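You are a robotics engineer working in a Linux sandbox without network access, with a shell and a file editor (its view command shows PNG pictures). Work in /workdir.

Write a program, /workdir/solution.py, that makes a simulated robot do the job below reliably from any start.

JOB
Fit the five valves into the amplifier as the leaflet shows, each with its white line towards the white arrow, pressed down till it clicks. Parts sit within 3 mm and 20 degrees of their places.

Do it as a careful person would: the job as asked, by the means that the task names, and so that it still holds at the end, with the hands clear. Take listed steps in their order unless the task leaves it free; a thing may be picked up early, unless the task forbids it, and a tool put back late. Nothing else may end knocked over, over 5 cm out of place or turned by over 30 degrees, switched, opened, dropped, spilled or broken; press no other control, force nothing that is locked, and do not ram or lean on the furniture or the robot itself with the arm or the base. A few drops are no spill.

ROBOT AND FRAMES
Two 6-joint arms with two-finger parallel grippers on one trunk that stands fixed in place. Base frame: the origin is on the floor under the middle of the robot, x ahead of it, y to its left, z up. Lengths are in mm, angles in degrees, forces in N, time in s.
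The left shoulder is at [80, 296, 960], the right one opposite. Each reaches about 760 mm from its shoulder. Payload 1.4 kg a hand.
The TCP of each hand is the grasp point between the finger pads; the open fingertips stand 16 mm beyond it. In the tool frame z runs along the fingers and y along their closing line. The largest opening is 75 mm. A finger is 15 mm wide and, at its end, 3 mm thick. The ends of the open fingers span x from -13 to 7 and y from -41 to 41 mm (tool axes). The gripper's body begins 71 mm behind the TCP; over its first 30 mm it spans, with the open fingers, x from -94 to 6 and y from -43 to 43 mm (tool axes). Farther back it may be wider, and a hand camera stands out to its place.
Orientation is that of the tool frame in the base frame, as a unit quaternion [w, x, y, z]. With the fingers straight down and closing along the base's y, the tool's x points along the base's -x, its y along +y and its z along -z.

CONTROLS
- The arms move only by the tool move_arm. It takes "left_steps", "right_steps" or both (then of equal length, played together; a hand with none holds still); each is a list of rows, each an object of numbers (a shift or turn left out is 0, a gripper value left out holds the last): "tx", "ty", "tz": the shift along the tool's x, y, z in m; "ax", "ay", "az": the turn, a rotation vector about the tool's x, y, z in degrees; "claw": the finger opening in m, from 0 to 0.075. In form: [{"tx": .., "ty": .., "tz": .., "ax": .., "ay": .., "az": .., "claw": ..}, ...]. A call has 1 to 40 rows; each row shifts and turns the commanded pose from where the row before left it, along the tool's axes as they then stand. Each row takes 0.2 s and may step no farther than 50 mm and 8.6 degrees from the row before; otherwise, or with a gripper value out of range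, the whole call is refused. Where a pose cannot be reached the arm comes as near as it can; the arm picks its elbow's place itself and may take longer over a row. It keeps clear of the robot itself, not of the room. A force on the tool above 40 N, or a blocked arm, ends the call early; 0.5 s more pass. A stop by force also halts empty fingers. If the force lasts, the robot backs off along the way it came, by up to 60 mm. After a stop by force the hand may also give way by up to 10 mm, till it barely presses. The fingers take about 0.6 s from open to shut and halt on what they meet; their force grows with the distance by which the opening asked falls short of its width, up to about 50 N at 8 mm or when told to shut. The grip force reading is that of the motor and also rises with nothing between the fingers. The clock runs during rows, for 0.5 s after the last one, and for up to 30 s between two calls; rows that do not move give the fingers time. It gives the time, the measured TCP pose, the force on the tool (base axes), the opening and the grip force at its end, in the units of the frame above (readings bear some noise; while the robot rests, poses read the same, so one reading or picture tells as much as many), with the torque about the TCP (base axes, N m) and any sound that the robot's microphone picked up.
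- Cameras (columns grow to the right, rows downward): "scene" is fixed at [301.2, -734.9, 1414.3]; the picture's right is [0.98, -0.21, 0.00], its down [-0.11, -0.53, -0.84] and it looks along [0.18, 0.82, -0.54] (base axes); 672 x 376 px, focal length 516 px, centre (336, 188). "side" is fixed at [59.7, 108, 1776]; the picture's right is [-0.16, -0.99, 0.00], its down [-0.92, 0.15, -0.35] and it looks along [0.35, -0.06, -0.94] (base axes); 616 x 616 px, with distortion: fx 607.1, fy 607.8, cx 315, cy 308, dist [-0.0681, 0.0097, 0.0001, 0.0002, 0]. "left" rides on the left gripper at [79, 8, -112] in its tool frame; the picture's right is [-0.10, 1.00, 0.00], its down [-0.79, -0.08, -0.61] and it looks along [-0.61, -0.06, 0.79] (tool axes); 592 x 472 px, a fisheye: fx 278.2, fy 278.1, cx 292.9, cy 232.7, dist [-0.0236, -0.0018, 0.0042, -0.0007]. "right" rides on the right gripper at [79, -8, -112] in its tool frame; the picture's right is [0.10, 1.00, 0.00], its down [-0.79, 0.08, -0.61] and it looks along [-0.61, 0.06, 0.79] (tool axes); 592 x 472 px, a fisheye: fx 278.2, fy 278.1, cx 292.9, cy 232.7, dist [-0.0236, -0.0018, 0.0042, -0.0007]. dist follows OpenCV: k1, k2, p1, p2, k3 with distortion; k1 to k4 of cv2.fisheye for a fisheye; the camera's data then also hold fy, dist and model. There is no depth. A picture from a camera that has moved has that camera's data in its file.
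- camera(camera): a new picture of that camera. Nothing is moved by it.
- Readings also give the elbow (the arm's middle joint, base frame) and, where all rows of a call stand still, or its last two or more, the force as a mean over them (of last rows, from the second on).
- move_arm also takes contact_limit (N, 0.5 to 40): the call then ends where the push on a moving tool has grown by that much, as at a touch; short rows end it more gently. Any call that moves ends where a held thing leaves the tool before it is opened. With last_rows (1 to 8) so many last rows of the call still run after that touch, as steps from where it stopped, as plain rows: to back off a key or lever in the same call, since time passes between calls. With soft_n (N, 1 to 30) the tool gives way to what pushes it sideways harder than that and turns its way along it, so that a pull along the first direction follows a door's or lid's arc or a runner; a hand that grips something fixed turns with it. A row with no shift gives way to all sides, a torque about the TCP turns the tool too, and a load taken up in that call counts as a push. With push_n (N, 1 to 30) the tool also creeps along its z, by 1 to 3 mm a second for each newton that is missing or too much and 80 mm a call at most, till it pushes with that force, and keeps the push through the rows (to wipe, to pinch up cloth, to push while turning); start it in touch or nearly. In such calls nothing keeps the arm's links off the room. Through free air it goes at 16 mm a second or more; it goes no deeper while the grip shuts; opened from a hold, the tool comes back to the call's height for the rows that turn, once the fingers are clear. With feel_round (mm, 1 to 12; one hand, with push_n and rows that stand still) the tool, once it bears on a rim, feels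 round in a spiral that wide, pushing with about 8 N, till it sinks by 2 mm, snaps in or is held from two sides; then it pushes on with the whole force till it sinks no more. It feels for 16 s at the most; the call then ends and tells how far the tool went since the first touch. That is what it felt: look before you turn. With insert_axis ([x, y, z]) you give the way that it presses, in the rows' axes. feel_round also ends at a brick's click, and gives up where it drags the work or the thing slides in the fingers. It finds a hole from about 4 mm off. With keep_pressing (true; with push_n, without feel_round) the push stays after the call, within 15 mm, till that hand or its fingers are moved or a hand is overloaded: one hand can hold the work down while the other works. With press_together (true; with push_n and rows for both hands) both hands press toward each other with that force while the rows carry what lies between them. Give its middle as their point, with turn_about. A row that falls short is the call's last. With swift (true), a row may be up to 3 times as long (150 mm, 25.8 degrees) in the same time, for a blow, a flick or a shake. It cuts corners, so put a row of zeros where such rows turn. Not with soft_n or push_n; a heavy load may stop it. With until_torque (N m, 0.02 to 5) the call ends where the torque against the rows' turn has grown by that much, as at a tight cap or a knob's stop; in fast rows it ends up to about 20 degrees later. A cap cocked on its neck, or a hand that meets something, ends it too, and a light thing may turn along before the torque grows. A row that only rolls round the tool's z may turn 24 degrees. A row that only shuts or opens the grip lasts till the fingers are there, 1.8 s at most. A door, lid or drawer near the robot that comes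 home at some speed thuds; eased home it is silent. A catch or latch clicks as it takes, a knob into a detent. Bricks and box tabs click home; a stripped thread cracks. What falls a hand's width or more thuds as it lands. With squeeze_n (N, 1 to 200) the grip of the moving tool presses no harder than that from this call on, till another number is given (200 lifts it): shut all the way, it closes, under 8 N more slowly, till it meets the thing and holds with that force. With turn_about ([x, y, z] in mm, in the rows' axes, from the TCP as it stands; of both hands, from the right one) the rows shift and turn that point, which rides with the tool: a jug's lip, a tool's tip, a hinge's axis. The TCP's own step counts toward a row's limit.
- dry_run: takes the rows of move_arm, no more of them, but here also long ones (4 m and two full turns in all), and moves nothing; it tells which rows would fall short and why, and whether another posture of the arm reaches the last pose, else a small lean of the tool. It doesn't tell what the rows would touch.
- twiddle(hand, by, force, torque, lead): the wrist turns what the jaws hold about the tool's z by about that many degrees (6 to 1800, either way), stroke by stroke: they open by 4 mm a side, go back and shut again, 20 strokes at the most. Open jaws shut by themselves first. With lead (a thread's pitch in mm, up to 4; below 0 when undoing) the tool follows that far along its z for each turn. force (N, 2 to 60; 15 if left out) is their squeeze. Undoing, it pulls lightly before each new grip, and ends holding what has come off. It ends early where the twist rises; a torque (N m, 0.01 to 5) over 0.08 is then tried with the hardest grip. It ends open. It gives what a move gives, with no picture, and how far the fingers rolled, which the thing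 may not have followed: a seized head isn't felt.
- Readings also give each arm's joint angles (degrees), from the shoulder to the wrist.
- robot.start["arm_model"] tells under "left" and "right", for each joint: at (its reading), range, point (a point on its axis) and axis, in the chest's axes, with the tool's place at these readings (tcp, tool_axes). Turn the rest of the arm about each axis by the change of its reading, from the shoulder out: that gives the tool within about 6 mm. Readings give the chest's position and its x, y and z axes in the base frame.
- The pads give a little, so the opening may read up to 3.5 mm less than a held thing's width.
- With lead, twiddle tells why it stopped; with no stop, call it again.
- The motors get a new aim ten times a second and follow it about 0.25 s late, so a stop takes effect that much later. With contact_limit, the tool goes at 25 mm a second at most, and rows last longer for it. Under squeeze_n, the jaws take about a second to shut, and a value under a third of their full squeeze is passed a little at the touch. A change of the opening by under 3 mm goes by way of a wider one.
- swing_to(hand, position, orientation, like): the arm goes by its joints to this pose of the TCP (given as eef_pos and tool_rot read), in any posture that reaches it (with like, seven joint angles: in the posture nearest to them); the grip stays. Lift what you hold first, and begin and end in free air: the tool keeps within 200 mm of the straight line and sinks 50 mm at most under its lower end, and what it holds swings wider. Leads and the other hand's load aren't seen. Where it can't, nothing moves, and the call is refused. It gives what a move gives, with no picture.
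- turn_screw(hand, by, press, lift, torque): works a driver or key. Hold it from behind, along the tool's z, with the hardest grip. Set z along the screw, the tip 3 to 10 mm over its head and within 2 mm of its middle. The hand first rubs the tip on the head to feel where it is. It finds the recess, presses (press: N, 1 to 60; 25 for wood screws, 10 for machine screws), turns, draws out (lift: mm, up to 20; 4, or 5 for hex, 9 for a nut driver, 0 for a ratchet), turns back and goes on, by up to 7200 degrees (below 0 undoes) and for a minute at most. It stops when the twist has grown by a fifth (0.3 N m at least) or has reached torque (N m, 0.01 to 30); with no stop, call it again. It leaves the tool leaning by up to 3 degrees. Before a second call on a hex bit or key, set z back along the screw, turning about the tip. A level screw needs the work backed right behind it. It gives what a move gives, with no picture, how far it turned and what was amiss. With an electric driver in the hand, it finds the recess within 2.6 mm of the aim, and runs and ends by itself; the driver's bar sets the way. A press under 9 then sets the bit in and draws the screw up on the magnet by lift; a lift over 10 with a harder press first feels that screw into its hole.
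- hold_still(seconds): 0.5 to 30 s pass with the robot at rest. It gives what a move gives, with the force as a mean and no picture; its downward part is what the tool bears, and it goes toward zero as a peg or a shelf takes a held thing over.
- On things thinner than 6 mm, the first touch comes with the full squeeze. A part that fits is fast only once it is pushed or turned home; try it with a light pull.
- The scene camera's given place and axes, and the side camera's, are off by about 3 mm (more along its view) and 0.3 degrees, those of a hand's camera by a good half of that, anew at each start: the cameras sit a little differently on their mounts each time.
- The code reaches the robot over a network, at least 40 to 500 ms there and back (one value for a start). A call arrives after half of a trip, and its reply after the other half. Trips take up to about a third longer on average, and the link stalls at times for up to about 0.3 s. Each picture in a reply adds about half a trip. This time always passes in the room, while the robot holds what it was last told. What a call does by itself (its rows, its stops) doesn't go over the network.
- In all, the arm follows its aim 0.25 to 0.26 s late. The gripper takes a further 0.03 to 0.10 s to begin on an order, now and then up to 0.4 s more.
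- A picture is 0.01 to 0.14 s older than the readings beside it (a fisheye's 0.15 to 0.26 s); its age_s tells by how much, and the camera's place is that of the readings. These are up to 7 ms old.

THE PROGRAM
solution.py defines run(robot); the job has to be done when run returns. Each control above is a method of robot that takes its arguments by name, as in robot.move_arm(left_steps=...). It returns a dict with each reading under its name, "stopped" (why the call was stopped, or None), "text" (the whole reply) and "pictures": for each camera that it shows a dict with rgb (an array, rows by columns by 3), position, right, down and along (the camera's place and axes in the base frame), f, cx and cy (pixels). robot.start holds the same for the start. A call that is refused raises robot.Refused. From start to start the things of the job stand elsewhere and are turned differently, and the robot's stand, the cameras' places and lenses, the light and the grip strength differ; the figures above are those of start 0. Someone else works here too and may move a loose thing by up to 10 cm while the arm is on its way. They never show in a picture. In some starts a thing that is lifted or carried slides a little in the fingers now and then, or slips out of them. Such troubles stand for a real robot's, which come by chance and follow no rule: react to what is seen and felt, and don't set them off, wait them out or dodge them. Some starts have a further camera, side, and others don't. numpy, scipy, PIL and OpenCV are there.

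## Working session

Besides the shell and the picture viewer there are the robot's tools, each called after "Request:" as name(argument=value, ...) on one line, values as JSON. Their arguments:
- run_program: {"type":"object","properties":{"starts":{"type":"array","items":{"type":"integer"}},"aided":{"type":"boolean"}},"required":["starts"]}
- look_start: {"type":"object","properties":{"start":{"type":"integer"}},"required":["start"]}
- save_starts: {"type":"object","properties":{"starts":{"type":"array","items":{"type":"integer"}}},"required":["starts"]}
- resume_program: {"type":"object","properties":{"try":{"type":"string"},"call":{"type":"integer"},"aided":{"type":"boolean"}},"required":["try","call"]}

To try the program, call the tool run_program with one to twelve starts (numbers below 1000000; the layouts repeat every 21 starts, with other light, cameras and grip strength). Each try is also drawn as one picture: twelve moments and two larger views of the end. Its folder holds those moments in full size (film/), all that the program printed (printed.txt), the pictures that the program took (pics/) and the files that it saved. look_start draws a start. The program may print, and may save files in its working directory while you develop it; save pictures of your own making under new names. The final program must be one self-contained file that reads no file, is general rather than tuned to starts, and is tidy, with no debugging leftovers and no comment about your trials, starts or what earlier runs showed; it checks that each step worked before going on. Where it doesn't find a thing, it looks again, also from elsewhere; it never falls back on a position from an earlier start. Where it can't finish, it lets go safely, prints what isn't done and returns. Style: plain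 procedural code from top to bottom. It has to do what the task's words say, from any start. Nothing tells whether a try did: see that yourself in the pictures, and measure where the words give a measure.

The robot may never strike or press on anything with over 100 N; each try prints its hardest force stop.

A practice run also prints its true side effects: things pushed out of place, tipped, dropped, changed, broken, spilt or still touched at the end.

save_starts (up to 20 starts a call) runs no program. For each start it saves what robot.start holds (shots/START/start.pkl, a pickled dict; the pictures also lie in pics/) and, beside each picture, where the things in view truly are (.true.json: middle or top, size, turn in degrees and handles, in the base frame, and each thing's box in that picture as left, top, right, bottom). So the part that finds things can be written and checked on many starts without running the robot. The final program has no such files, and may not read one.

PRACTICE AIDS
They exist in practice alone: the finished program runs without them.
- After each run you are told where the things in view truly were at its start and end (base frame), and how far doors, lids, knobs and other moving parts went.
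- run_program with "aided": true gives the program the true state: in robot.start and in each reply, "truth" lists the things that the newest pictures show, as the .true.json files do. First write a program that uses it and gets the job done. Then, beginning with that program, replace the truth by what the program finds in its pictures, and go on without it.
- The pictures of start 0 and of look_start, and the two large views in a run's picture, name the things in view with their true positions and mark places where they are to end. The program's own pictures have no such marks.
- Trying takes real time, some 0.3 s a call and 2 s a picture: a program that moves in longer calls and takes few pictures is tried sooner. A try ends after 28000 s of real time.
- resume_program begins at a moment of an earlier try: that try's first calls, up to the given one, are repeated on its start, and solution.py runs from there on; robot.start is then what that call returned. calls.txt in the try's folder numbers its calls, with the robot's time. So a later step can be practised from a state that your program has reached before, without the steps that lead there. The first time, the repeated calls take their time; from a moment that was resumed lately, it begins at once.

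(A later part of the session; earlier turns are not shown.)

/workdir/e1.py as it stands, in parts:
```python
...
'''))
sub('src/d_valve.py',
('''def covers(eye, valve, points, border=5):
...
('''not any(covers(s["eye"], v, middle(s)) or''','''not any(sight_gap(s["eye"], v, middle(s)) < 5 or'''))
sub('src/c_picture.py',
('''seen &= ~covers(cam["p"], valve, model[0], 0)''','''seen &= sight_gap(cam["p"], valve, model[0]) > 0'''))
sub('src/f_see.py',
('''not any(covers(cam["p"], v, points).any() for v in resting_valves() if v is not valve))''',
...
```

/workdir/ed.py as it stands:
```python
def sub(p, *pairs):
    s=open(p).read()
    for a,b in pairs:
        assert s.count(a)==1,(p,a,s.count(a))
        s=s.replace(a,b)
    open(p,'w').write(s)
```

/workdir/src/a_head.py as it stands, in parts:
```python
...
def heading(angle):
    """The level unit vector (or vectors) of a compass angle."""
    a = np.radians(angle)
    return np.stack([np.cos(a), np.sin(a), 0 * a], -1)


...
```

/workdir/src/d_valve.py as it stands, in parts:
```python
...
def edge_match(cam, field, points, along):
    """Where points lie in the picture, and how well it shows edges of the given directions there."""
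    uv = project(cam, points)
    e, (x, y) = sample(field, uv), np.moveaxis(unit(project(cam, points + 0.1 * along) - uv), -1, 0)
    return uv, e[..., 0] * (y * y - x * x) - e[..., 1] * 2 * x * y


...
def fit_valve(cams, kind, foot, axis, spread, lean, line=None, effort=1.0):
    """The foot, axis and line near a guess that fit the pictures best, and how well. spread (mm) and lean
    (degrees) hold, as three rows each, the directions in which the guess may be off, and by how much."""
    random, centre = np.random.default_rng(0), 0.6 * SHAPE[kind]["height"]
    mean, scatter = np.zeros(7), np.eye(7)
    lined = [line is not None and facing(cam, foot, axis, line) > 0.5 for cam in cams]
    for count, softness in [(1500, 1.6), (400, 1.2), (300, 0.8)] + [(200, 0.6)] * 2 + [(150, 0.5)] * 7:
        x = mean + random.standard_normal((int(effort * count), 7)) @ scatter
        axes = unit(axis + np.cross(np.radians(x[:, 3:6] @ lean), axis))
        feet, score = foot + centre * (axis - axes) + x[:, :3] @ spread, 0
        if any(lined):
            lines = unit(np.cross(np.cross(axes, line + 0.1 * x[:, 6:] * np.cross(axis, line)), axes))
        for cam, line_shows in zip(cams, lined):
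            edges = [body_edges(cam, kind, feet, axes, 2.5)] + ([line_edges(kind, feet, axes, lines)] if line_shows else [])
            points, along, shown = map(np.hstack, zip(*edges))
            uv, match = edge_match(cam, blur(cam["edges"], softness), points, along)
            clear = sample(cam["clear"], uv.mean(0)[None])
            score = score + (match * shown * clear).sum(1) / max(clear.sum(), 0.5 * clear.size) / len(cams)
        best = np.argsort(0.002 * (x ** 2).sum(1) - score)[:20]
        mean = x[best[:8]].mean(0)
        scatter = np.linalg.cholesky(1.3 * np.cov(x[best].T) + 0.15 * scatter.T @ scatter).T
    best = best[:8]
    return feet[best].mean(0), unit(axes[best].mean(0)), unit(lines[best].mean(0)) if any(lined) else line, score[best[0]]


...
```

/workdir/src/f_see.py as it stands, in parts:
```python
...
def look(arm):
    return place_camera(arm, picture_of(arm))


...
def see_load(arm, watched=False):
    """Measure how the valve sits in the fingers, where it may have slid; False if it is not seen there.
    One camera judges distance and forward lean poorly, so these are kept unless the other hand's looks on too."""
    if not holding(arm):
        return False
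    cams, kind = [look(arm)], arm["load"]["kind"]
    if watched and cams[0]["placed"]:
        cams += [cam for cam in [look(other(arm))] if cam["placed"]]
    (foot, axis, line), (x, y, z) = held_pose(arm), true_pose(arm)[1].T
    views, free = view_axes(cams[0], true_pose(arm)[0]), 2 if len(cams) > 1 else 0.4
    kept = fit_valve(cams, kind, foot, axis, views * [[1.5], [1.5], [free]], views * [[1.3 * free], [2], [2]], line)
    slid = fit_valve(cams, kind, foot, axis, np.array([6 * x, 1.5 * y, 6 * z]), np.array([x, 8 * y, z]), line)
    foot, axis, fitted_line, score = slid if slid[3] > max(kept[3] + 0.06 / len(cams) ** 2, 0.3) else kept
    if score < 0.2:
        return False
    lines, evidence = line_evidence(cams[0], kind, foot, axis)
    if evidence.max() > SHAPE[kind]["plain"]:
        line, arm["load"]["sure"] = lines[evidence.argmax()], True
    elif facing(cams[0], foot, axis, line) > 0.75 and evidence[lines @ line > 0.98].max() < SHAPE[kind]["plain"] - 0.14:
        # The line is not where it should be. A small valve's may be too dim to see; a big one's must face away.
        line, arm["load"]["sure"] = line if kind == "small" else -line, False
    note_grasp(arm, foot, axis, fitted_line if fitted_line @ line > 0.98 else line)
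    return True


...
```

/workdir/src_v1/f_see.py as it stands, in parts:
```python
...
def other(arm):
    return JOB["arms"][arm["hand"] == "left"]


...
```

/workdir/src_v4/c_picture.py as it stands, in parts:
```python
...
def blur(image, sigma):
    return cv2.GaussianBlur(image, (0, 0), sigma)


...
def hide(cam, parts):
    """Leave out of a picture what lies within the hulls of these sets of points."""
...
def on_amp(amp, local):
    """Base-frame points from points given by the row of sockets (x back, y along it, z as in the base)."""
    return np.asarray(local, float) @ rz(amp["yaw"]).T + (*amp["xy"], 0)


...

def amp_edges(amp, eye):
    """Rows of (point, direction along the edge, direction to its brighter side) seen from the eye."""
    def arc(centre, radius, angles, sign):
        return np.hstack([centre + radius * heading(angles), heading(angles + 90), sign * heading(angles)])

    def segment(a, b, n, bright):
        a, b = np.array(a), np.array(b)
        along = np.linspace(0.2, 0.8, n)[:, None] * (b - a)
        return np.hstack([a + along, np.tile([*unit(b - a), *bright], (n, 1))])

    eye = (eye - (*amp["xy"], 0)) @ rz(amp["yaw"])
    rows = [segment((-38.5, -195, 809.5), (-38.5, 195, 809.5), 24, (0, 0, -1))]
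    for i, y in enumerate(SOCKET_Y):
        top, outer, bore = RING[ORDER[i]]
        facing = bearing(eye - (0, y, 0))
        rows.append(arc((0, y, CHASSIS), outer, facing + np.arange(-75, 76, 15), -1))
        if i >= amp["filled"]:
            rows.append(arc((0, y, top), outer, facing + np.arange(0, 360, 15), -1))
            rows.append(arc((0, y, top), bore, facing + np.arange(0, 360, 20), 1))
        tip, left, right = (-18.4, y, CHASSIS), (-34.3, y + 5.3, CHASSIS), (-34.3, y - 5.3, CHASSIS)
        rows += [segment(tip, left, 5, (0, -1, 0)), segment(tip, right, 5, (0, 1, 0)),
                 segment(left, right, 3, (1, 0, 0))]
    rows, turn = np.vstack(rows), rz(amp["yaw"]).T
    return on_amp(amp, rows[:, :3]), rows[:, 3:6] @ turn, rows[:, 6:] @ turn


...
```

```bash
cd /workdir && python3 - <<'EOF'
from ed import sub
sub('src/c_picture.py',("""def amp_edges(amp, eye):""",'''def socket_hull(amp, index):
    top, outer, _ = RING[ORDER[index]]
    return np.vstack([on_amp(amp, (0, SOCKET_Y[index], z)) + (outer + 0.7) * heading(np.arange(0, 360, 30)) for z in (CHASSIS, top)])


def amp_edges(amp, eye):'''))
sub('src/d_valve.py',("""    lined = [line is not None""","""    fields = [cam["edges"] * cam["free"][..., None] for cam in cams]
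    lined = [line is not None"""),("for cam, line_shows in zip(cams, lined):","for cam, field, line_shows in zip(cams, fields, lined):"),('edge_match(cam, blur(cam["edges"], softness), points, along)','edge_match(cam, blur(field, softness), points, along)'))
sub('src/f_see.py',("""        cams += [cam for cam in [look(other(arm))] if cam["placed"]]
""","""        cams += [cam for cam in [look(other(arm))] if cam["placed"]]
        for cam in cams:
            hide(cam, [socket_hull(JOB["amp"], JOB["amp"]["filled"])])  # its rims would pass for the valve's
"""))
EOF
./build.sh exp/dbg.py && python3 -c "import ast;ast.parse(open('solution.py').read())" && OMP_NUM_THREADS=1 python3 mock.py 0 3 | tail -4
```

```text
1547 solution.py
All five valves have clicked home.
0 R0V1(t30 n0 b14 e70)W-69|L0>-140]R0V2(t30 n0 b14 e80)W-54|L0>-105]R0V3(t30 n0 b15 e84)W-42|L0>-175]R2>-105]R0V4(t30 n0 b14 e89)W-50|L0>-105]R0V5(t30 n0 b14 e92)W-53| 520 cpu 33
All five valves have clicked home.
3 L0V1(t55 n0 b23 e61)W68|L2>-140]R0V2(t45 n0 b21 e58)W-57|R1V3(t45 n0 b20 e60)W-46|L0>-140]R0V4(t40 n0 b19 e63)W-53|L0>-105]R0V5(t35 n0 b17 e58)W-55| 427 cpu 25
```

Request:
run_program(starts=[210,213,215,216,220,221,228,230,211,212,219,226], aided=true)

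```text
start 210: the program ran to its end; ended at 3198 s after 1554 calls; force stops 0; side effects: none; picture: runs/028_start210/film.png
truly, at the start (base frame, mm): small preamp valve middle [401.0, 137.0, 809.0], turned -61.0 degrees; small preamp valve middle [394.0, 247.0, 809.0], turned -116.0 degrees; brown based power valve middle [315.0, 124.0, 803.0], turned 92.0 degrees; brown based power valve middle [598.0, 198.0, 776.0], turned 101.0 degrees; tall rectifier valve middle [344.0, 37.0, 814.0], turned 103.0 degrees; valve rack middle [443.0, 198.0, 774.0], turned -86.0 degrees; valve amplifier middle [550.0, -150.0, 815.0], turned -90.0 degrees; memory stick middle [595.0, 335.0, 764.0], turned 70.0 degrees; computer mouse middle [147.0, 593.0, 783.0], turned 8.0 degrees
truly, at the end (base frame, mm): small preamp valve middle [527.0, -50.0, 841.0], turned -89.0 degrees; small preamp valve middle [528.0, -92.0, 841.0], turned -93.0 degrees; brown based power valve middle [532.0, -143.0, 860.0], turned 170.0 degrees; brown based power valve middle [427.0, -139.0, 804.0], turned -121.0 degrees; tall rectifier valve middle [344.0, 37.0, 814.0], turned 103.0 degrees; computer mouse middle [147.0, 593.0, 783.0], turned 8.0 degrees; echo pedal footswitch middle [594.0, -485.0, 806.0], slid to -0.0 (shut 0.0, open 2.0); drive pedal footswitch middle [594.0, -365.0, 806.0], slid to -0.0 (shut 0.0, open 2.0); valve rack middle [443.0, 198.0, 774.0], turned -86.0 degrees; memory stick middle [595.0, 335.0, 764.0], turned 70.0 degrees; echo pedal middle [630.0, -485.0, 778.0], turned -90.0 degrees; drive pedal middle [630.0, -365.0, 778.0], turned -90.0 degrees; echo time knob middle [666.0, -468.0, 803.0], turned to 135.0 degrees (shut 0.0, open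 270.0); echo mix knob middle [666.0, -502.0, 803.0], turned to 135.0 degrees (shut 0.0, open 270.0); drive tone knob middle [666.0, -382.0, 803.0], turned to 135.0 degrees (shut 0.0, open 270.0); drive gain knob middle [666.0, -348.0, 803.0], turned to 135.0 degrees (shut 0.0, open 270.0)
truly, parts that move: mouse button slides from 0 (shut) to 1 (open) mm: -0 at the start, -0 to -0 on the way, -0 at the end; scroll wheel turns from 0 (shut) to 360 (open) degrees: 0 at the start, 0 to 0 on the way, 0 at the end; drive pedal footswitch slides from 0 (shut) to 2 (open) mm: -0 at the start, -0 to -0 on the way, -0 at the end; drive gain knob turns from 0 (shut) to 270 (open) degrees: 135 at the start, 135 to 135 on the way, 135 at the end; drive tone knob turns from 0 (shut) to 270 (open) degrees: 135 at the start, 135 to 135 on the way, 135 at the end; echo pedal footswitch slides from 0 (shut) to 2 (open) mm: -0 at the start, -0 to -0 on the way, -0 at the end; echo time knob turns from 0 (shut) to 270 (open) degrees: 135 at the start, 135 to 135 on the way, 135 at the end; echo mix knob turns from 0 (shut) to 270 (open) degrees: 135 at the start, 135 to 135 on the way, 135 at the end
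Not done: no valve is fitted in V3, V4, V5

start 213: the program ran to its end; ended at 2619 s after 1306 calls; force stops 0; side effects: none; picture: runs/028_start213/film.png
truly, at the start (base frame, mm): small preamp valve middle [543.0, 177.0, 809.0], turned -58.0 degrees; small preamp valve middle [529.0, 287.0, 809.0], turned -113.0 degrees; brown based power valve middle [661.0, 334.0, 803.0], turned -7.0 degrees; brown based power valve middle [422.0, 190.0, 803.0], turned -114.0 degrees; tall rectifier valve middle [469.0, 311.0, 814.0], turned -15.0 degrees; mouse button middle [235.0, 666.0, 794.0], slid to -0.0 (shut 0.0, open 1.0); computer mouse middle [247.0, 643.0, 783.0], turned 8.0 degrees; forward arrow key middle [115.0, 614.0, 769.0], slid to -0.0 (shut 0.0, open 2.0); down arrow key middle [97.0, 613.0, 769.0], slid to -0.0 (shut 0.0, open 2.0); second shift key middle [107.0, 632.0, 770.0], slid to -0.0 (shut 0.0, open 2.0); scroll wheel middle [247.0, 679.0, 786.0], turned to 0.0 degrees (shut 0.0, open 360.0); back arrow key middle [79.0, 611.0, 769.0], slid to -0.0 (shut 0.0, open 2.0); enter key middle [101.0, 650.0, 772.0], slid to -0.0 (shut 0.0, open 2.0); up arrow key middle [82.0, 630.0, 770.0], slid to -0.0 (shut 0.0, open 2.0); menu key middle [60.0, 610.0, 769.0], slid to -0.0 (shut 0.0, open 2.0); hash key middle [106.0, 668.0, 773.0], slid to -0.0 (shut 0.0, open 2.0)
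truly, at the end (base frame, mm): small preamp valve middle [627.0, 0.0, 841.0], turned -90.0 degrees; small preamp valve middle [627.0, -42.0, 841.0], turned -89.0 degrees; brown based power valve middle [625.0, -145.0, 857.0], turned -89.0 degrees; brown based power valve middle [627.0, -92.0, 857.0], turned -89.0 degrees; tall rectifier valve middle [625.0, -197.0, 868.0], turned -90.0 degrees; computer mouse middle [247.0, 643.0, 783.0], turned 8.0 degrees; forward arrow key middle [115.0, 614.0, 769.0], slid to -0.0 (shut 0.0, open 2.0); down arrow key middle [97.0, 613.0, 769.0], slid to -0.0 (shut 0.0, open 2.0); second shift key middle [107.0, 632.0, 770.0], slid to -0.0 (shut 0.0, open 2.0); back arrow key middle [79.0, 611.0, 769.0], slid to -0.0 (shut 0.0, open 2.0); enter key middle [101.0, 650.0, 772.0], slid to -0.0 (shut 0.0, open 2.0); up arrow key middle [82.0, 630.0, 770.0], slid to -0.0 (shut 0.0, open 2.0); hash key middle [106.0, 668.0, 773.0], slid to -0.0 (shut 0.0, open 2.0); menu key middle [60.0, 610.0, 769.0], slid to -0.0 (shut 0.0, open 2.0); slash key middle [63.0, 628.0, 770.0], slid to -0.0 (shut 0.0, open 2.0); quote key middle [71.0, 647.0, 772.0], slid to -0.0 (shut 0.0, open 2.0)
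truly, parts that move: mouse button slides from 0 (shut) to 1 (open) mm: -0 at the start, -0 to -0 on the way, -0 at the end; forward arrow key slides from 0 (shut) to 2 (open) mm: -0 at the start, -0 to -0 on the way, -0 at the end; down arrow key slides from 0 (shut) to 2 (open) mm: -0 at the start, -0 to -0 on the way, -0 at the end; second shift key slides from 0 (shut) to 2 (open) mm: -0 at the start, -0 to -0 on the way, -0 at the end; scroll wheel turns from 0 (shut) to 360 (open) degrees: 0 at the start, 0 to 0 on the way, 0 at the end; back arrow key slides from 0 (shut) to 2 (open) mm: -0 at the start, -0 to -0 on the way, -0 at the end; enter key slides from 0 (shut) to 2 (open) mm: -0 at the start, -0 to -0 on the way, -0 at the end; up arrow key slides from 0 (shut) to 2 (open) mm: -0 at the start, -0 to -0 on the way, -0 at the end
All five valves have clicked home.

start 215: the program ran to its end; ended at 3335 s after 1627 calls; force stops 0; side effects: none; picture: runs/028_start215/film.png
truly, at the start (base frame, mm): small preamp valve middle [399.0, 86.0, 809.0], turned -61.0 degrees; small preamp valve middle [392.0, 196.0, 809.0], turned -116.0 degrees; brown based power valve middle [359.0, 27.0, 803.0], turned -116.0 degrees; brown based power valve middle [558.0, 258.0, 804.0], turned -85.0 degrees; tall rectifier valve middle [575.0, 225.0, 780.0], turned 110.0 degrees; computer mouse middle [147.0, 593.0, 783.0], turned 8.0 degrees; mouse button middle [135.0, 616.0, 794.0], slid to -0.0 (shut 0.0, open 1.0); scroll wheel middle [147.0, 629.0, 786.0], turned to 0.0 degrees (shut 0.0, open 360.0); forward arrow key middle [15.0, 564.0, 769.0], slid to -0.0 (shut 0.0, open 2.0); second shift key middle [7.0, 582.0, 770.0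], slid to -0.0 (shut 0.0, open 2.0); down arrow key middle [-3.0, 563.0, 769.0], slid to -0.0 (shut 0.0, open 2.0); enter key middle [1.0, 600.0, 772.0], slid to -0.0 (shut 0.0, open 2.0); hash key middle [6.0, 618.0, 773.0], slid to -0.0 (shut 0.0, open 2.0); back arrow key middle [-21.0, 561.0, 769.0], slid to -0.0 (shut 0.0, open 2.0); up arrow key middle [-18.0, 580.0, 770.0], slid to -0.0 (shut 0.0, open 2.0); backspace key middle [0.0, 636.0, 774.0], slid to -0.0 (shut 0.0, open 2.0)
truly, at the end (base frame, mm): small preamp valve middle [527.0, -50.0, 841.0], turned -88.0 degrees; small preamp valve middle [527.0, -92.0, 841.0], turned -87.0 degrees; brown based power valve middle [426.0, -140.0, 804.0], turned -87.0 degrees; brown based power valve middle [526.0, -142.0, 857.0], turned -85.0 degrees; tall rectifier valve middle [575.0, 225.0, 780.0], turned 110.0 degrees; echo pedal footswitch middle [594.0, -485.0, 806.0], slid to -0.0 (shut 0.0, open 2.0); computer mouse middle [147.0, 593.0, 783.0], turned 8.0 degrees; drive pedal footswitch middle [594.0, -365.0, 806.0], slid to -0.0 (shut 0.0, open 2.0); memory stick middle [595.0, 335.0, 764.0], turned 70.0 degrees; valve rack middle [441.0, 147.0, 774.0], turned -86.0 degrees; echo pedal middle [630.0, -485.0, 778.0], turned -90.0 degrees; drive pedal middle [630.0, -365.0, 778.0], turned -90.0 degrees; echo time knob middle [666.0, -468.0, 803.0], turned to 135.0 degrees (shut 0.0, open 270.0); echo mix knob middle [666.0, -502.0, 803.0], turned to 135.0 degrees (shut 0.0, open 270.0); drive tone knob middle [666.0, -382.0, 803.0], turned to 135.0 degrees (shut 0.0, open 270.0); drive gain knob middle [666.0, -348.0, 803.0], turned to 135.0 degrees (shut 0.0, open 270.0)
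truly, parts that move: mouse button slides from 0 (shut) to 1 (open) mm: -0 at the start, -0 to -0 on the way, -0 at the end; scroll wheel turns from 0 (shut) to 360 (open) degrees: 0 at the start, 0 to 0 on the way, 0 at the end; forward arrow key slides from 0 (shut) to 2 (open) mm: -0 at the start, -0 to -0 on the way, -0 at the end; second shift key slides from 0 (shut) to 2 (open) mm: -0 at the start, -0 to -0 on the way, -0 at the end; down arrow key slides from 0 (shut) to 2 (open) mm: -0 at the start, -0 to -0 on the way, -0 at the end; enter key slides from 0 (shut) to 2 (open) mm: -0 at the start, -0 to -0 on the way, -0 at the end; hash key slides from 0 (shut) to 2 (open) mm: -0 at the start, -0 to -0 on the way, -0 at the end; back arrow key slides from 0 (shut) to 2 (open) mm: -0 at the start, -0 to -0 on the way, -0 at the end
Not done: no valve is fitted in V4, V5

start 216: the program ran to its end; ended at 1306 s after 519 calls; force stops 0; side effects: none; picture: runs/028_start216/film.png
truly, at the start (base frame, mm): small preamp valve middle [398.0, 205.0, 809.0], turned -69.0 degrees; small preamp valve middle [405.0, 315.0, 809.0], turned -124.0 degrees; brown based power valve middle [447.0, 374.0, 803.0], turned -111.0 degrees; brown based power valve middle [434.0, 82.0, 776.0], turned 178.0 degrees; tall rectifier valve middle [553.0, 310.0, 814.0], turned -152.0 degrees; drive pedal footswitch middle [644.0, -265.0, 806.0], slid to -0.0 (shut 0.0, open 2.0); echo pedal footswitch middle [644.0, -385.0, 806.0], slid to -0.0 (shut 0.0, open 2.0); valve rack middle [446.0, 260.0, 774.0], turned -94.0 degrees; drive pedal middle [680.0, -265.0, 778.0], turned -90.0 degrees; echo pedal middle [680.0, -385.0, 778.0], turned -90.0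 degrees; drive tone knob middle [716.0, -282.0, 803.0], turned to 135.0 degrees (shut 0.0, open 270.0); drive gain knob middle [716.0, -248.0, 803.0], turned to 135.0 degrees (shut 0.0, open 270.0); echo time knob middle [716.0, -368.0, 803.0], turned to 135.0 degrees (shut 0.0, open 270.0); echo mix knob middle [716.0, -402.0, 803.0], turned to 135.0 degrees (shut 0.0, open 270.0); valve amplifier middle [600.0, -50.0, 815.0], turned -90.0 degrees; patch lead plug middle [749.0, -281.0, 778.0], turned -90.0 degrees
truly, at the end (base frame, mm): small preamp valve middle [577.0, 50.0, 841.0], turned -92.0 degrees; small preamp valve middle [577.0, 8.0, 841.0], turned -92.0 degrees; brown based power valve middle [424.0, 5.0, 776.0], turned 54.0 degrees; brown based power valve middle [434.0, 82.0, 776.0], turned 178.0 degrees; tall rectifier valve middle [553.0, 310.0, 814.0], turned -152.0 degrees; valve rack middle [446.0, 260.0, 774.0], turned -94.0 degrees; computer mouse middle [197.0, 693.0, 783.0], turned 8.0 degrees; echo pedal footswitch middle [644.0, -385.0, 806.0], slid to -0.0 (shut 0.0, open 2.0); memory stick middle [645.0, 435.0, 764.0], turned 70.0 degrees; drive pedal footswitch middle [644.0, -265.0, 806.0], slid to -0.0 (shut 0.0, open 2.0); echo pedal middle [680.0, -385.0, 778.0], turned -90.0 degrees; forward arrow key middle [65.0, 664.0, 769.0], slid to -0.0 (shut 0.0, open 2.0); echo mix knob middle [716.0, -402.0, 803.0], turned to 135.0 degrees (shut 0.0, open 270.0); echo time knob middle [716.0, -368.0, 803.0], turned to 135.0 degrees (shut 0.0, open 270.0); down arrow key middle [47.0, 663.0, 769.0], slid to -0.0 (shut 0.0, open 2.0)
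truly, parts that move: drive pedal footswitch slides from 0 (shut) to 2 (open) mm: -0 at the start, -0 to -0 on the way, -0 at the end; echo pedal footswitch slides from 0 (shut) to 2 (open) mm: -0 at the start, -0 to -0 on the way, -0 at the end; drive tone knob turns from 0 (shut) to 270 (open) degrees: 135 at the start, 135 to 135 on the way, 135 at the end; drive gain knob turns from 0 (shut) to 270 (open) degrees: 135 at the start, 135 to 135 on the way, 135 at the end; echo time knob turns from 0 (shut) to 270 (open) degrees: 135 at the start, 135 to 135 on the way, 135 at the end; echo mix knob turns from 0 (shut) to 270 (open) degrees: 135 at the start, 135 to 135 on the way, 135 at the end; mouse button slides from 0 (shut) to 1 (open) mm: -0 at the start, -0 to -0 on the way, -0 at the end; scroll wheel turns from 0 (shut) to 360 (open) degrees: 0 at the start, 0 to 0 on the way, 0 at the end
Not done: no valve is fitted in V3, V4, V5

start 220: the program ran to its end; ended at 3405 s after 1516 calls; force stops 0; side effects: valve power broken; picture: runs/028_start220/film.png
truly, at the start (base frame, mm): small preamp valve middle [487.0, 109.0, 809.0], turned -65.0 degrees; small preamp valve middle [488.0, 219.0, 809.0], turned -120.0 degrees; brown based power valve middle [517.0, 303.0, 803.0], turned 164.0 degrees; brown based power valve middle [412.0, 213.0, 803.0], turned -167.0 degrees; tall rectifier valve middle [651.0, 217.0, 814.0], turned -40.0 degrees; valve rack middle [532.0, 167.0, 774.0], turned -90.0 degrees; computer mouse middle [247.0, 593.0, 783.0], turned 8.0 degrees; mouse button middle [235.0, 616.0, 794.0], slid to -0.0 (shut 0.0, open 1.0); scroll wheel middle [247.0, 629.0, 786.0], turned to 0.0 degrees (shut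 0.0, open 360.0); forward arrow key middle [115.0, 564.0, 769.0], slid to -0.0 (shut 0.0, open 2.0); memory stick middle [695.0, 335.0, 764.0], turned 70.0 degrees; second shift key middle [107.0, 582.0, 770.0], slid to -0.0 (shut 0.0, open 2.0)
truly, at the end (base frame, mm): small preamp valve middle [627.0, -50.0, 841.0], turned -88.0 degrees; small preamp valve middle [627.0, -92.0, 841.0], turned -89.0 degrees; brown based power valve middle [627.0, -142.0, 857.0], turned -88.0 degrees; brown based power valve middle [6681.0, 7441.0, -60000.0], turned -106.0 degrees; tall rectifier valve middle [651.0, 217.0, 814.0], turned -40.0 degrees; computer mouse middle [247.0, 593.0, 783.0], turned 8.0 degrees; second shift key middle [107.0, 582.0, 770.0], slid to -0.0 (shut 0.0, open 2.0); enter key middle [101.0, 600.0, 772.0], slid to -0.0 (shut 0.0, open 2.0); up arrow key middle [82.0, 580.0, 770.0], slid to -0.0 (shut 0.0, open 2.0); slash key middle [63.0, 578.0, 770.0], slid to -0.0 (shut 0.0, open 2.0); quote key middle [71.0, 597.0, 772.0], slid to -0.0 (shut 0.0, open 2.0); echo pedal footswitch middle [694.0, -485.0, 806.0], slid to -0.0 (shut 0.0, open 2.0); drive pedal footswitch middle [694.0, -365.0, 806.0], slid to -0.0 (shut 0.0, open 2.0); valve rack middle [532.0, 167.0, 774.0], turned -90.0 degrees
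truly, parts that move: mouse button slides from 0 (shut) to 1 (open) mm: -0 at the start, -0 to -0 on the way, -0 at the end; scroll wheel turns from 0 (shut) to 360 (open) degrees: 0 at the start, 0 to 0 on the way, 0 at the end; forward arrow key slides from 0 (shut) to 2 (open) mm: -0 at the start, -0 to -0 on the way, -0 at the end; second shift key slides from 0 (shut) to 2 (open) mm: -0 at the start, -0 to -0 on the way, -0 at the end; enter key slides from 0 (shut) to 2 (open) mm: -0 at the start, -0 to -0 on the way, -0 at the end; up arrow key slides from 0 (shut) to 2 (open) mm: -0 at the start, -0 to -0 on the way, -0 at the end; slash key slides from 0 (shut) to 2 (open) mm: -0 at the start, -0 to -0 on the way, -0 at the end; quote key slides from 0 (shut) to 2 (open) mm: -0 at the start, -0 to -0 on the way, -0 at the end
Not done: no valve is fitted in V4, V5

start 221: the program ran to its end; ended at 2528 s after 995 calls; force stops 0; side effects: valve power broken; picture: runs/028_start221/film.png
truly, at the start (base frame, mm): small preamp valve middle [497.0, 117.0, 809.0], turned -65.0 degrees; small preamp valve middle [497.0, 227.0, 809.0], turned -120.0 degrees; brown based power valve middle [644.0, 84.0, 803.0], turned -15.0 degrees; brown based power valve middle [515.0, 294.0, 803.0], turned 3.0 degrees; tall rectifier valve middle [424.0, 149.0, 814.0], turned 50.0 degrees; valve rack middle [542.0, 175.0, 774.0], turned -90.0 degrees; computer mouse middle [247.0, 593.0, 783.0], turned 8.0 degrees; mouse button middle [235.0, 616.0, 794.0], slid to -0.0 (shut 0.0, open 1.0)
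truly, at the end (base frame, mm): small preamp valve middle [626.0, -50.0, 842.0], turned -87.0 degrees; small preamp valve middle [627.0, -92.0, 841.0], turned -91.0 degrees; brown based power valve middle [5620.0, 7461.0, -60002.0], turned 64.0 degrees; brown based power valve middle [627.0, -142.0, 857.0], turned -90.0 degrees; tall rectifier valve middle [424.0, 149.0, 814.0], turned 50.0 degrees; computer mouse middle [247.0, 593.0, 783.0], turned 8.0 degrees; mouse button middle [235.0, 616.0, 794.0], slid to -0.0 (shut 0.0, open 1.0); second shift key middle [107.0, 582.0, 770.0], slid to -0.0 (shut 0.0, open 2.0); enter key middle [101.0, 600.0, 772.0], slid to -0.0 (shut 0.0, open 2.0); hash key middle [106.0, 618.0, 773.0], slid to -0.0 (shut 0.0, open 2.0); backspace key middle [100.0, 636.0, 774.0], slid to -0.0 (shut 0.0, open 2.0); close bracket key middle [83.0, 617.0, 773.0], slid to -0.0 (shut 0.0, open 2.0); quote key middle [71.0, 597.0, 772.0], slid to -0.0 (shut 0.0, open 2.0); open bracket key middle [65.0, 615.0, 773.0], slid to -0.0 (shut 0.0, open 2.0); semicolon key middle [53.0, 596.0, 772.0], slid to -0.0 (shut 0.0, open 2.0); equals key middle [73.0, 634.0, 774.0], slid to -0.0 (shut 0.0, open 2.0)
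truly, parts that move: mouse button slides from 0 (shut) to 1 (open) mm: -0 at the start, -0 to -0 on the way, -0 at the end; scroll wheel turns from 0 (shut) to 360 (open) degrees: 0 at the start, 0 to 0 on the way, 0 at the end; forward arrow key slides from 0 (shut) to 2 (open) mm: -0 at the start, -0 to -0 on the way, -0 at the end; second shift key slides from 0 (shut) to 2 (open) mm: -0 at the start, -0 to -0 on the way, -0 at the end; enter key slides from 0 (shut) to 2 (open) mm: -0 at the start, -0 to -0 on the way, -0 at the end; hash key slides from 0 (shut) to 2 (open) mm: -0 at the start, -0 to -0 on the way, -0 at the end; backspace key slides from 0 (shut) to 2 (open) mm: -0 at the start, -0 to -0 on the way, -0 at the end; close bracket key slides from 0 (shut) to 2 (open) mm: -0 at the start, -0 to -0 on the way, -0 at the end
Not done: no valve is fitted in V4, V5

start 228: the program ran to its end; ended at 3165 s after 1554 calls; force stops 0; side effects: none; picture: runs/028_start228/film.png
truly, at the start (base frame, mm): small preamp valve middle [474.0, 148.0, 809.0], turned -76.0 degrees; small preamp valve middle [494.0, 256.0, 809.0], turned -131.0 degrees; brown based power valve middle [488.0, 318.0, 804.0], turned 48.0 degrees; brown based power valve middle [593.0, 64.0, 803.0], turned 34.0 degrees; tall rectifier valve middle [481.0, 39.0, 814.0], turned 129.0 degrees; mouse button middle [235.0, 616.0, 794.0], slid to -0.0 (shut 0.0, open 1.0); computer mouse middle [247.0, 593.0, 783.0], turned 8.0 degrees; scroll wheel middle [247.0, 629.0, 786.0], turned to 0.0 degrees (shut 0.0, open 360.0); forward arrow key middle [115.0, 564.0, 769.0], slid to -0.0 (shut 0.0, open 2.0); second shift key middle [107.0, 582.0, 770.0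], slid to -0.0 (shut 0.0, open 2.0); down arrow key middle [97.0, 563.0, 769.0], slid to -0.0 (shut 0.0, open 2.0); enter key middle [101.0, 600.0, 772.0], slid to -0.0 (shut 0.0, open 2.0); back arrow key middle [79.0, 561.0, 769.0], slid to -0.0 (shut 0.0, open 2.0); hash key middle [106.0, 618.0, 773.0], slid to -0.0 (shut 0.0, open 2.0); up arrow key middle [82.0, 580.0, 770.0], slid to -0.0 (shut 0.0, open 2.0); menu key middle [60.0, 560.0, 769.0], slid to -0.0 (shut 0.0, open 2.0)
truly, at the end (base frame, mm): small preamp valve middle [627.0, -50.0, 841.0], turned -90.0 degrees; small preamp valve middle [627.0, -92.0, 841.0], turned -88.0 degrees; brown based power valve middle [626.0, -142.0, 857.0], turned -92.0 degrees; brown based power valve middle [626.0, -194.0, 857.0], turned -93.0 degrees; tall rectifier valve middle [626.0, -246.0, 867.0], turned -89.0 degrees; computer mouse middle [247.0, 593.0, 783.0], turned 8.0 degrees; mouse button middle [235.0, 616.0, 794.0], slid to -0.0 (shut 0.0, open 1.0); second shift key middle [107.0, 582.0, 770.0], slid to -0.0 (shut 0.0, open 2.0); enter key middle [101.0, 600.0, 772.0], slid to -0.0 (shut 0.0, open 2.0); hash key middle [106.0, 618.0, 773.0], slid to -0.0 (shut 0.0, open 2.0); backspace key middle [100.0, 636.0, 774.0], slid to -0.0 (shut 0.0, open 2.0); valve rack middle [529.0, 196.0, 774.0], turned -101.0 degrees; letter l key middle [35.0, 594.0, 772.0], slid to -0.0 (shut 0.0, open 2.0); drive pedal footswitch middle [694.0, -365.0, 806.0], slid to -0.0 (shut 0.0, open 2.0)
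truly, parts that move: mouse button slides from 0 (shut) to 1 (open) mm: -0 at the start, -0 to -0 on the way, -0 at the end; scroll wheel turns from 0 (shut) to 360 (open) degrees: 0 at the start, 0 to 0 on the way, 0 at the end; forward arrow key slides from 0 (shut) to 2 (open) mm: -0 at the start, -0 to -0 on the way, -0 at the end; second shift key slides from 0 (shut) to 2 (open) mm: -0 at the start, -0 to -0 on the way, -0 at the end; down arrow key slides from 0 (shut) to 2 (open) mm: -0 at the start, -0 to -0 on the way, -0 at the end; enter key slides from 0 (shut) to 2 (open) mm: -0 at the start, -0 to -0 on the way, -0 at the end; back arrow key slides from 0 (shut) to 2 (open) mm: -0 at the start, -0 to -0 on the way, -0 at the end; hash key slides from 0 (shut) to 2 (open) mm: -0 at the start, -0 to -0 on the way, -0 at the end
All five valves have clicked home.

start 230: the program ran to its end; ended at 4715 s after 2107 calls; force stops 0; side effects: none; picture: runs/028_start230/film.png
truly, at the start (base frame, mm): small preamp valve middle [397.0, 117.0, 809.0], turned -65.0 degrees; small preamp valve middle [397.0, 227.0, 809.0], turned -120.0 degrees; brown based power valve middle [570.0, 202.0, 803.0], turned 17.0 degrees; brown based power valve middle [548.0, 294.0, 803.0], turned 106.0 degrees; tall rectifier valve middle [330.0, 140.0, 814.0], turned 125.0 degrees; valve rack middle [442.0, 175.0, 774.0], turned -90.0 degrees; valve amplifier middle [550.0, -150.0, 815.0], turned -90.0 degrees; memory stick middle [595.0, 335.0, 764.0], turned 70.0 degrees
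truly, at the end (base frame, mm): small preamp valve middle [527.0, -50.0, 841.0], turned -87.0 degrees; small preamp valve middle [527.0, -92.0, 841.0], turned -90.0 degrees; brown based power valve middle [527.0, -142.0, 857.0], turned -92.0 degrees; brown based power valve middle [526.0, -195.0, 857.0], turned -93.0 degrees; tall rectifier valve middle [525.0, -248.0, 868.0], turned -87.0 degrees; drive pedal footswitch middle [594.0, -365.0, 806.0], slid to -0.0 (shut 0.0, open 2.0); valve rack middle [442.0, 175.0, 774.0], turned -90.0 degrees; memory stick middle [595.0, 335.0, 764.0], turned 70.0 degrees; echo pedal middle [630.0, -485.0, 778.0], turned -90.0 degrees; drive pedal middle [630.0, -365.0, 778.0], turned -90.0 degrees; echo time knob middle [666.0, -468.0, 803.0], turned to 135.0 degrees (shut 0.0, open 270.0); drive tone knob middle [666.0, -382.0, 803.0], turned to 135.0 degrees (shut 0.0, open 270.0); echo mix knob middle [666.0, -502.0, 803.0], turned to 135.0 degrees (shut 0.0, open 270.0); drive gain knob middle [666.0, -348.0, 803.0], turned to 135.0 degrees (shut 0.0, open 270.0); guitar pick middle [680.0, 399.0, 760.0], turned 0.0 degrees; valve amplifier middle [550.0, -150.0, 815.0], turned -90.0 degrees
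truly, parts that move: mouse button slides from 0 (shut) to 1 (open) mm: -0 at the start, -0 to -0 on the way, -0 at the end; drive pedal footswitch slides from 0 (shut) to 2 (open) mm: -0 at the start, -0 to -0 on the way, -0 at the end; drive gain knob turns from 0 (shut) to 270 (open) degrees: 135 at the start, 135 to 135 on the way, 135 at the end; drive tone knob turns from 0 (shut) to 270 (open) degrees: 135 at the start, 135 to 135 on the way, 135 at the end; echo pedal footswitch slides from 0 (shut) to 2 (open) mm: -0 at the start, -0 to -0 on the way, -0 at the end; echo time knob turns from 0 (shut) to 270 (open) degrees: 135 at the start, 135 to 135 on the way, 135 at the end; echo mix knob turns from 0 (shut) to 270 (open) degrees: 135 at the start, 135 to 135 on the way, 135 at the end; top pedestal drawer slides from 0 (shut) to 455 (open) mm: 0 at the start, 0 to 0 on the way, 0 at the end
All five valves have clicked home.

start 211: the program ran to its end; ended at 4419 s after 2213 calls; force stops 1, the hardest at 40 N; side effects: none; picture: runs/028_start211/film.png
truly, at the start (base frame, mm): small preamp valve middle [387.0, 138.0, 809.0], turned -65.0 degrees; small preamp valve middle [386.0, 248.0, 809.0], turned -120.0 degrees; brown based power valve middle [333.0, 313.0, 803.0], turned 63.0 degrees; brown based power valve middle [317.0, 138.0, 803.0], turned 95.0 degrees; tall rectifier valve middle [565.0, 172.0, 814.0], turned -140.0 degrees; drive pedal footswitch middle [594.0, -315.0, 806.0], slid to -0.0 (shut 0.0, open 2.0); drive pedal middle [630.0, -315.0, 778.0], turned -90.0 degrees; valve amplifier middle [550.0, -100.0, 815.0], turned -90.0 degrees; drive gain knob middle [666.0, -298.0, 803.0], turned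 to 135.0 degrees (shut 0.0, open 270.0); drive tone knob middle [666.0, -332.0, 803.0], turned to 135.0 degrees (shut 0.0, open 270.0); echo pedal middle [630.0, -435.0, 778.0], turned -90.0 degrees; valve rack middle [431.0, 196.0, 774.0], turned -90.0 degrees; echo time knob middle [666.0, -418.0, 803.0], turned to 135.0 degrees (shut 0.0, open 270.0); echo mix knob middle [666.0, -452.0, 803.0], turned to 135.0 degrees (shut 0.0, open 270.0); patch lead plug middle [699.0, -331.0, 778.0], turned -90.0 degrees; patch lead plug middle [699.0, -419.0, 778.0], turned -90.0 degrees
truly, at the end (base frame, mm): small preamp valve middle [527.0, 0.0, 841.0], turned -89.0 degrees; small preamp valve middle [527.0, -42.0, 841.0], turned -94.0 degrees; brown based power valve middle [527.0, -91.0, 857.0], turned -92.0 degrees; brown based power valve middle [526.0, -144.0, 857.0], turned -137.0 degrees; tall rectifier valve middle [525.0, -200.0, 868.0], turned -83.0 degrees; drive pedal footswitch middle [594.0, -315.0, 806.0], slid to -0.0 (shut 0.0, open 2.0); valve rack middle [431.0, 196.0, 774.0], turned -90.0 degrees; computer mouse middle [147.0, 643.0, 783.0], turned 8.0 degrees; memory stick middle [595.0, 385.0, 764.0], turned 70.0 degrees; echo pedal middle [630.0, -435.0, 778.0], turned -90.0 degrees; echo time knob middle [666.0, -418.0, 803.0], turned to 135.0 degrees (shut 0.0, open 270.0); echo mix knob middle [666.0, -452.0, 803.0], turned to 135.0 degrees (shut 0.0, open 270.0); drive pedal middle [630.0, -315.0, 778.0], turned -90.0 degrees; drive tone knob middle [666.0, -332.0, 803.0], turned to 135.0 degrees (shut 0.0, open 270.0); drive gain knob middle [666.0, -298.0, 803.0], turned to 135.0 degrees (shut 0.0, open 270.0); guitar pick middle [680.0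, 449.0, 760.0], turned 0.0 degrees
truly, parts that move: drive pedal footswitch slides from 0 (shut) to 2 (open) mm: -0 at the start, -0 to -0 on the way, -0 at the end; drive gain knob turns from 0 (shut) to 270 (open) degrees: 135 at the start, 135 to 135 on the way, 135 at the end; drive tone knob turns from 0 (shut) to 270 (open) degrees: 135 at the start, 135 to 135 on the way, 135 at the end; echo time knob turns from 0 (shut) to 270 (open) degrees: 135 at the start, 135 to 135 on the way, 135 at the end; echo mix knob turns from 0 (shut) to 270 (open) degrees: 135 at the start, 135 to 135 on the way, 135 at the end; echo pedal footswitch slides from 0 (shut) to 2 (open) mm: -0 at the start, -0 to -0 on the way, -0 at the end; mouse button slides from 0 (shut) to 1 (open) mm: -0 at the start, -0 to -0 on the way, -0 at the end; scroll wheel turns from 0 (shut) to 360 (open) degrees: 0 at the start, 0 to 0 on the way, 0 at the end
All five valves have clicked home.

start 212: the program ran to its end; ended at 4908 s after 2308 calls; force stops 0; side effects: none; picture: runs/028_start212/film.png
truly, at the start (base frame, mm): small preamp valve middle [426.0, 241.0, 809.0], turned -69.0 degrees; small preamp valve middle [435.0, 351.0, 809.0], turned -124.0 degrees; brown based power valve middle [600.0, 207.0, 803.0], turned -129.0 degrees; brown based power valve middle [391.0, 411.0, 803.0], turned -92.0 degrees; tall rectifier valve middle [497.0, 131.0, 814.0], turned 94.0 degrees; drive pedal footswitch middle [644.0, -265.0, 806.0], slid to -0.0 (shut 0.0, open 2.0); echo pedal footswitch middle [644.0, -385.0, 806.0], slid to -0.0 (shut 0.0, open 2.0); drive pedal middle [680.0, -265.0, 778.0], turned -90.0 degrees; valve rack middle [476.0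, 295.0, 774.0], turned -94.0 degrees; echo pedal middle [680.0, -385.0, 778.0], turned -90.0 degrees; drive tone knob middle [716.0, -282.0, 803.0], turned to 135.0 degrees (shut 0.0, open 270.0); drive gain knob middle [716.0, -248.0, 803.0], turned to 135.0 degrees (shut 0.0, open 270.0); echo time knob middle [716.0, -368.0, 803.0], turned to 135.0 degrees (shut 0.0, open 270.0); valve amplifier middle [600.0, -50.0, 815.0], turned -90.0 degrees; echo mix knob middle [716.0, -402.0, 803.0], turned to 135.0 degrees (shut 0.0, open 270.0); patch lead plug middle [749.0, -281.0, 778.0], turned -90.0 degrees
truly, at the end (base frame, mm): small preamp valve middle [577.0, 50.0, 841.0], turned -92.0 degrees; small preamp valve middle [577.0, 8.0, 841.0], turned -91.0 degrees; brown based power valve middle [576.0, -95.0, 857.0], turned -93.0 degrees; brown based power valve middle [576.0, -42.0, 857.0], turned -90.0 degrees; tall rectifier valve middle [576.0, -148.0, 867.0], turned -89.0 degrees; valve rack middle [476.0, 295.0, 774.0], turned -94.0 degrees; computer mouse middle [197.0, 693.0, 783.0], turned 8.0 degrees; mouse button middle [185.0, 716.0, 794.0], slid to -0.0 (shut 0.0, open 1.0); memory stick middle [645.0, 435.0, 764.0], turned 70.0 degrees; echo pedal footswitch middle [644.0, -385.0, 806.0], slid to -0.0 (shut 0.0, open 2.0); scroll wheel middle [197.0, 729.0, 786.0], turned to 0.0 degrees (shut 0.0, open 360.0); drive pedal footswitch middle [644.0, -265.0, 806.0], slid to -0.0 (shut 0.0, open 2.0); forward arrow key middle [65.0, 664.0, 769.0], slid to -0.0 (shut 0.0, open 2.0); echo pedal middle [680.0, -385.0, 778.0], turned -90.0 degrees
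truly, parts that move: drive pedal footswitch slides from 0 (shut) to 2 (open) mm: -0 at the start, -0 to -0 on the way, -0 at the end; echo pedal footswitch slides from 0 (shut) to 2 (open) mm: -0 at the start, -0 to -0 on the way, -0 at the end; drive tone knob turns from 0 (shut) to 270 (open) degrees: 135 at the start, 135 to 135 on the way, 135 at the end; drive gain knob turns from 0 (shut) to 270 (open) degrees: 135 at the start, 135 to 135 on the way, 135 at the end; echo time knob turns from 0 (shut) to 270 (open) degrees: 135 at the start, 135 to 135 on the way, 135 at the end; echo mix knob turns from 0 (shut) to 270 (open) degrees: 135 at the start, 135 to 135 on the way, 135 at the end; mouse button slides from 0 (shut) to 1 (open) mm: -0 at the start, -0 to -0 on the way, -0 at the end; scroll wheel turns from 0 (shut) to 360 (open) degrees: 0 at the start, 0 to 0 on the way, 0 at the end
All five valves have clicked home.

start 219: the program ran to its end; ended at 2027 s after 885 calls; force stops 0; side effects: none; picture: runs/028_start219/film.png
truly, at the start (base frame, mm): small preamp valve middle [383.0, 177.0, 809.0], turned -65.0 degrees; small preamp valve middle [384.0, 287.0, 809.0], turned -120.0 degrees; brown based power valve middle [494.0, 83.0, 803.0], turned -116.0 degrees; brown based power valve middle [316.0, 266.0, 803.0], turned -172.0 degrees; tall rectifier valve middle [534.0, 299.0, 814.0], turned -70.0 degrees; drive pedal footswitch middle [594.0, -315.0, 806.0], slid to -0.0 (shut 0.0, open 2.0); echo pedal footswitch middle [594.0, -435.0, 806.0], slid to -0.0 (shut 0.0, open 2.0); drive pedal middle [630.0, -315.0, 778.0], turned -90.0 degrees; valve rack middle [428.0, 234.0, 774.0], turned -90.0 degrees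; valve amplifier middle [550.0, -100.0, 815.0], turned -90.0 degrees; drive gain knob middle [666.0, -298.0, 803.0], turned to 135.0 degrees (shut 0.0, open 270.0); drive tone knob middle [666.0, -332.0, 803.0], turned to 135.0 degrees (shut 0.0, open 270.0); echo pedal middle [630.0, -435.0, 778.0], turned -90.0 degrees; echo time knob middle [666.0, -418.0, 803.0], turned to 135.0 degrees (shut 0.0, open 270.0); echo mix knob middle [666.0, -452.0, 803.0], turned to 135.0 degrees (shut 0.0, open 270.0); patch lead plug middle [699.0, -331.0, 778.0], turned -90.0 degrees
truly, at the end (base frame, mm): small preamp valve middle [527.0, 0.0, 841.0], turned -89.0 degrees; small preamp valve middle [527.0, -42.0, 841.0], turned -90.0 degrees; brown based power valve middle [520.0, -95.0, 862.0], turned 149.0 degrees; brown based power valve middle [526.0, -144.0, 857.0], turned -90.0 degrees; tall rectifier valve middle [536.0, -200.0, 869.0], turned 149.0 degrees; valve rack middle [428.0, 234.0, 774.0], turned -90.0 degrees; echo pedal footswitch middle [594.0, -435.0, 806.0], slid to -0.0 (shut 0.0, open 2.0); drive pedal footswitch middle [594.0, -315.0, 806.0], slid to -0.0 (shut 0.0, open 2.0); computer mouse middle [147.0, 643.0, 783.0], turned 8.0 degrees; memory stick middle [595.0, 385.0, 764.0], turned 70.0 degrees; mouse button middle [135.0, 666.0, 794.0], slid to -0.0 (shut 0.0, open 1.0); scroll wheel middle [147.0, 679.0, 786.0], turned to 0.0 degrees (shut 0.0, open 360.0); echo pedal middle [630.0, -435.0, 778.0], turned -90.0 degrees; echo mix knob middle [666.0, -452.0, 803.0], turned to 135.0 degrees (shut 0.0, open 270.0); echo time knob middle [666.0, -418.0, 803.0], turned to 135.0 degrees (shut 0.0, open 270.0); drive pedal middle [630.0, -315.0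, 778.0], turned -90.0 degrees
truly, parts that move: drive pedal footswitch slides from 0 (shut) to 2 (open) mm: -0 at the start, -0 to -0 on the way, -0 at the end; echo pedal footswitch slides from 0 (shut) to 2 (open) mm: -0 at the start, -0 to -0 on the way, -0 at the end; drive gain knob turns from 0 (shut) to 270 (open) degrees: 135 at the start, 135 to 135 on the way, 135 at the end; drive tone knob turns from 0 (shut) to 270 (open) degrees: 135 at the start, 135 to 135 on the way, 135 at the end; echo time knob turns from 0 (shut) to 270 (open) degrees: 135 at the start, 135 to 135 on the way, 135 at the end; echo mix knob turns from 0 (shut) to 270 (open) degrees: 135 at the start, 135 to 135 on the way, 135 at the end; mouse button slides from 0 (shut) to 1 (open) mm: -0 at the start, -0 to -0 on the way, -0 at the end; scroll wheel turns from 0 (shut) to 360 (open) degrees: 0 at the start, 0 to 0 on the way, 0 at the end
All five valves have clicked home.

start 226: the program ran to its end; ended at 2387 s after 1006 calls; force stops 0; side effects: valve power on the floor; picture: runs/028_start226/film.png
truly, at the start (base frame, mm): small preamp valve middle [426.0, 185.0, 809.0], turned -75.0 degrees; small preamp valve middle [445.0, 293.0, 809.0], turned -130.0 degrees; brown based power valve middle [334.0, 233.0, 803.0], turned -3.0 degrees; brown based power valve middle [448.0, 70.0, 803.0], turned -68.0 degrees; tall rectifier valve middle [560.0, 109.0, 814.0], turned -80.0 degrees; valve rack middle [481.0, 234.0, 774.0], turned -100.0 degrees; memory stick middle [595.0, 385.0, 764.0], turned 70.0 degrees; valve amplifier middle [550.0, -100.0, 815.0], turned -90.0 degrees; computer mouse middle [147.0, 643.0, 783.0], turned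 8.0 degrees
truly, at the end (base frame, mm): small preamp valve middle [527.0, 0.0, 841.0], turned -90.0 degrees; small preamp valve middle [527.0, -42.0, 841.0], turned -92.0 degrees; brown based power valve middle [302.0, 284.0, 22.0], turned 52.0 degrees; brown based power valve middle [213.0, 33.0, 61.0], turned -111.0 degrees; tall rectifier valve middle [560.0, 109.0, 814.0], turned -80.0 degrees; echo pedal footswitch middle [594.0, -435.0, 806.0], slid to -0.0 (shut 0.0, open 2.0); valve rack middle [481.0, 234.0, 774.0], turned -100.0 degrees; computer mouse middle [147.0, 643.0, 783.0], turned 8.0 degrees; memory stick middle [595.0, 385.0, 764.0], turned 70.0 degrees; drive pedal footswitch middle [594.0, -315.0, 806.0], slid to -0.0 (shut 0.0, open 2.0); echo pedal middle [630.0, -435.0, 778.0], turned -90.0 degrees; echo mix knob middle [666.0, -452.0, 803.0], turned to 135.0 degrees (shut 0.0, open 270.0); echo time knob middle [666.0, -418.0, 803.0], turned to 135.0 degrees (shut 0.0, open 270.0); drive pedal middle [630.0, -315.0, 778.0], turned -90.0 degrees; drive tone knob middle [666.0, -332.0, 803.0], turned to 135.0 degrees (shut 0.0, open 270.0); drive gain knob middle [666.0, -298.0, 803.0], turned to 135.0 degrees (shut 0.0, open 270.0)
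truly, parts that move: mouse button slides from 0 (shut) to 1 (open) mm: -0 at the start, -0 to -0 on the way, -0 at the end; scroll wheel turns from 0 (shut) to 360 (open) degrees: 0 at the start, 0 to 0 on the way, 0 at the end; drive pedal footswitch slides from 0 (shut) to 2 (open) mm: -0 at the start, -0 to -0 on the way, -0 at the end; drive gain knob turns from 0 (shut) to 270 (open) degrees: 135 at the start, 135 to 135 on the way, 135 at the end; drive tone knob turns from 0 (shut) to 270 (open) degrees: 135 at the start, 135 to 135 on the way, 135 at the end; echo pedal footswitch slides from 0 (shut) to 2 (open) mm: -0 at the start, -0 to -0 on the way, -0 at the end; echo time knob turns from 0 (shut) to 270 (open) degrees: 135 at the start, 135 to 135 on the way, 135 at the end; echo mix knob turns from 0 (shut) to 270 (open) degrees: 135 at the start, 135 to 135 on the way, 135 at the end
Not done: no valve is fitted in V3, V4, V5
```

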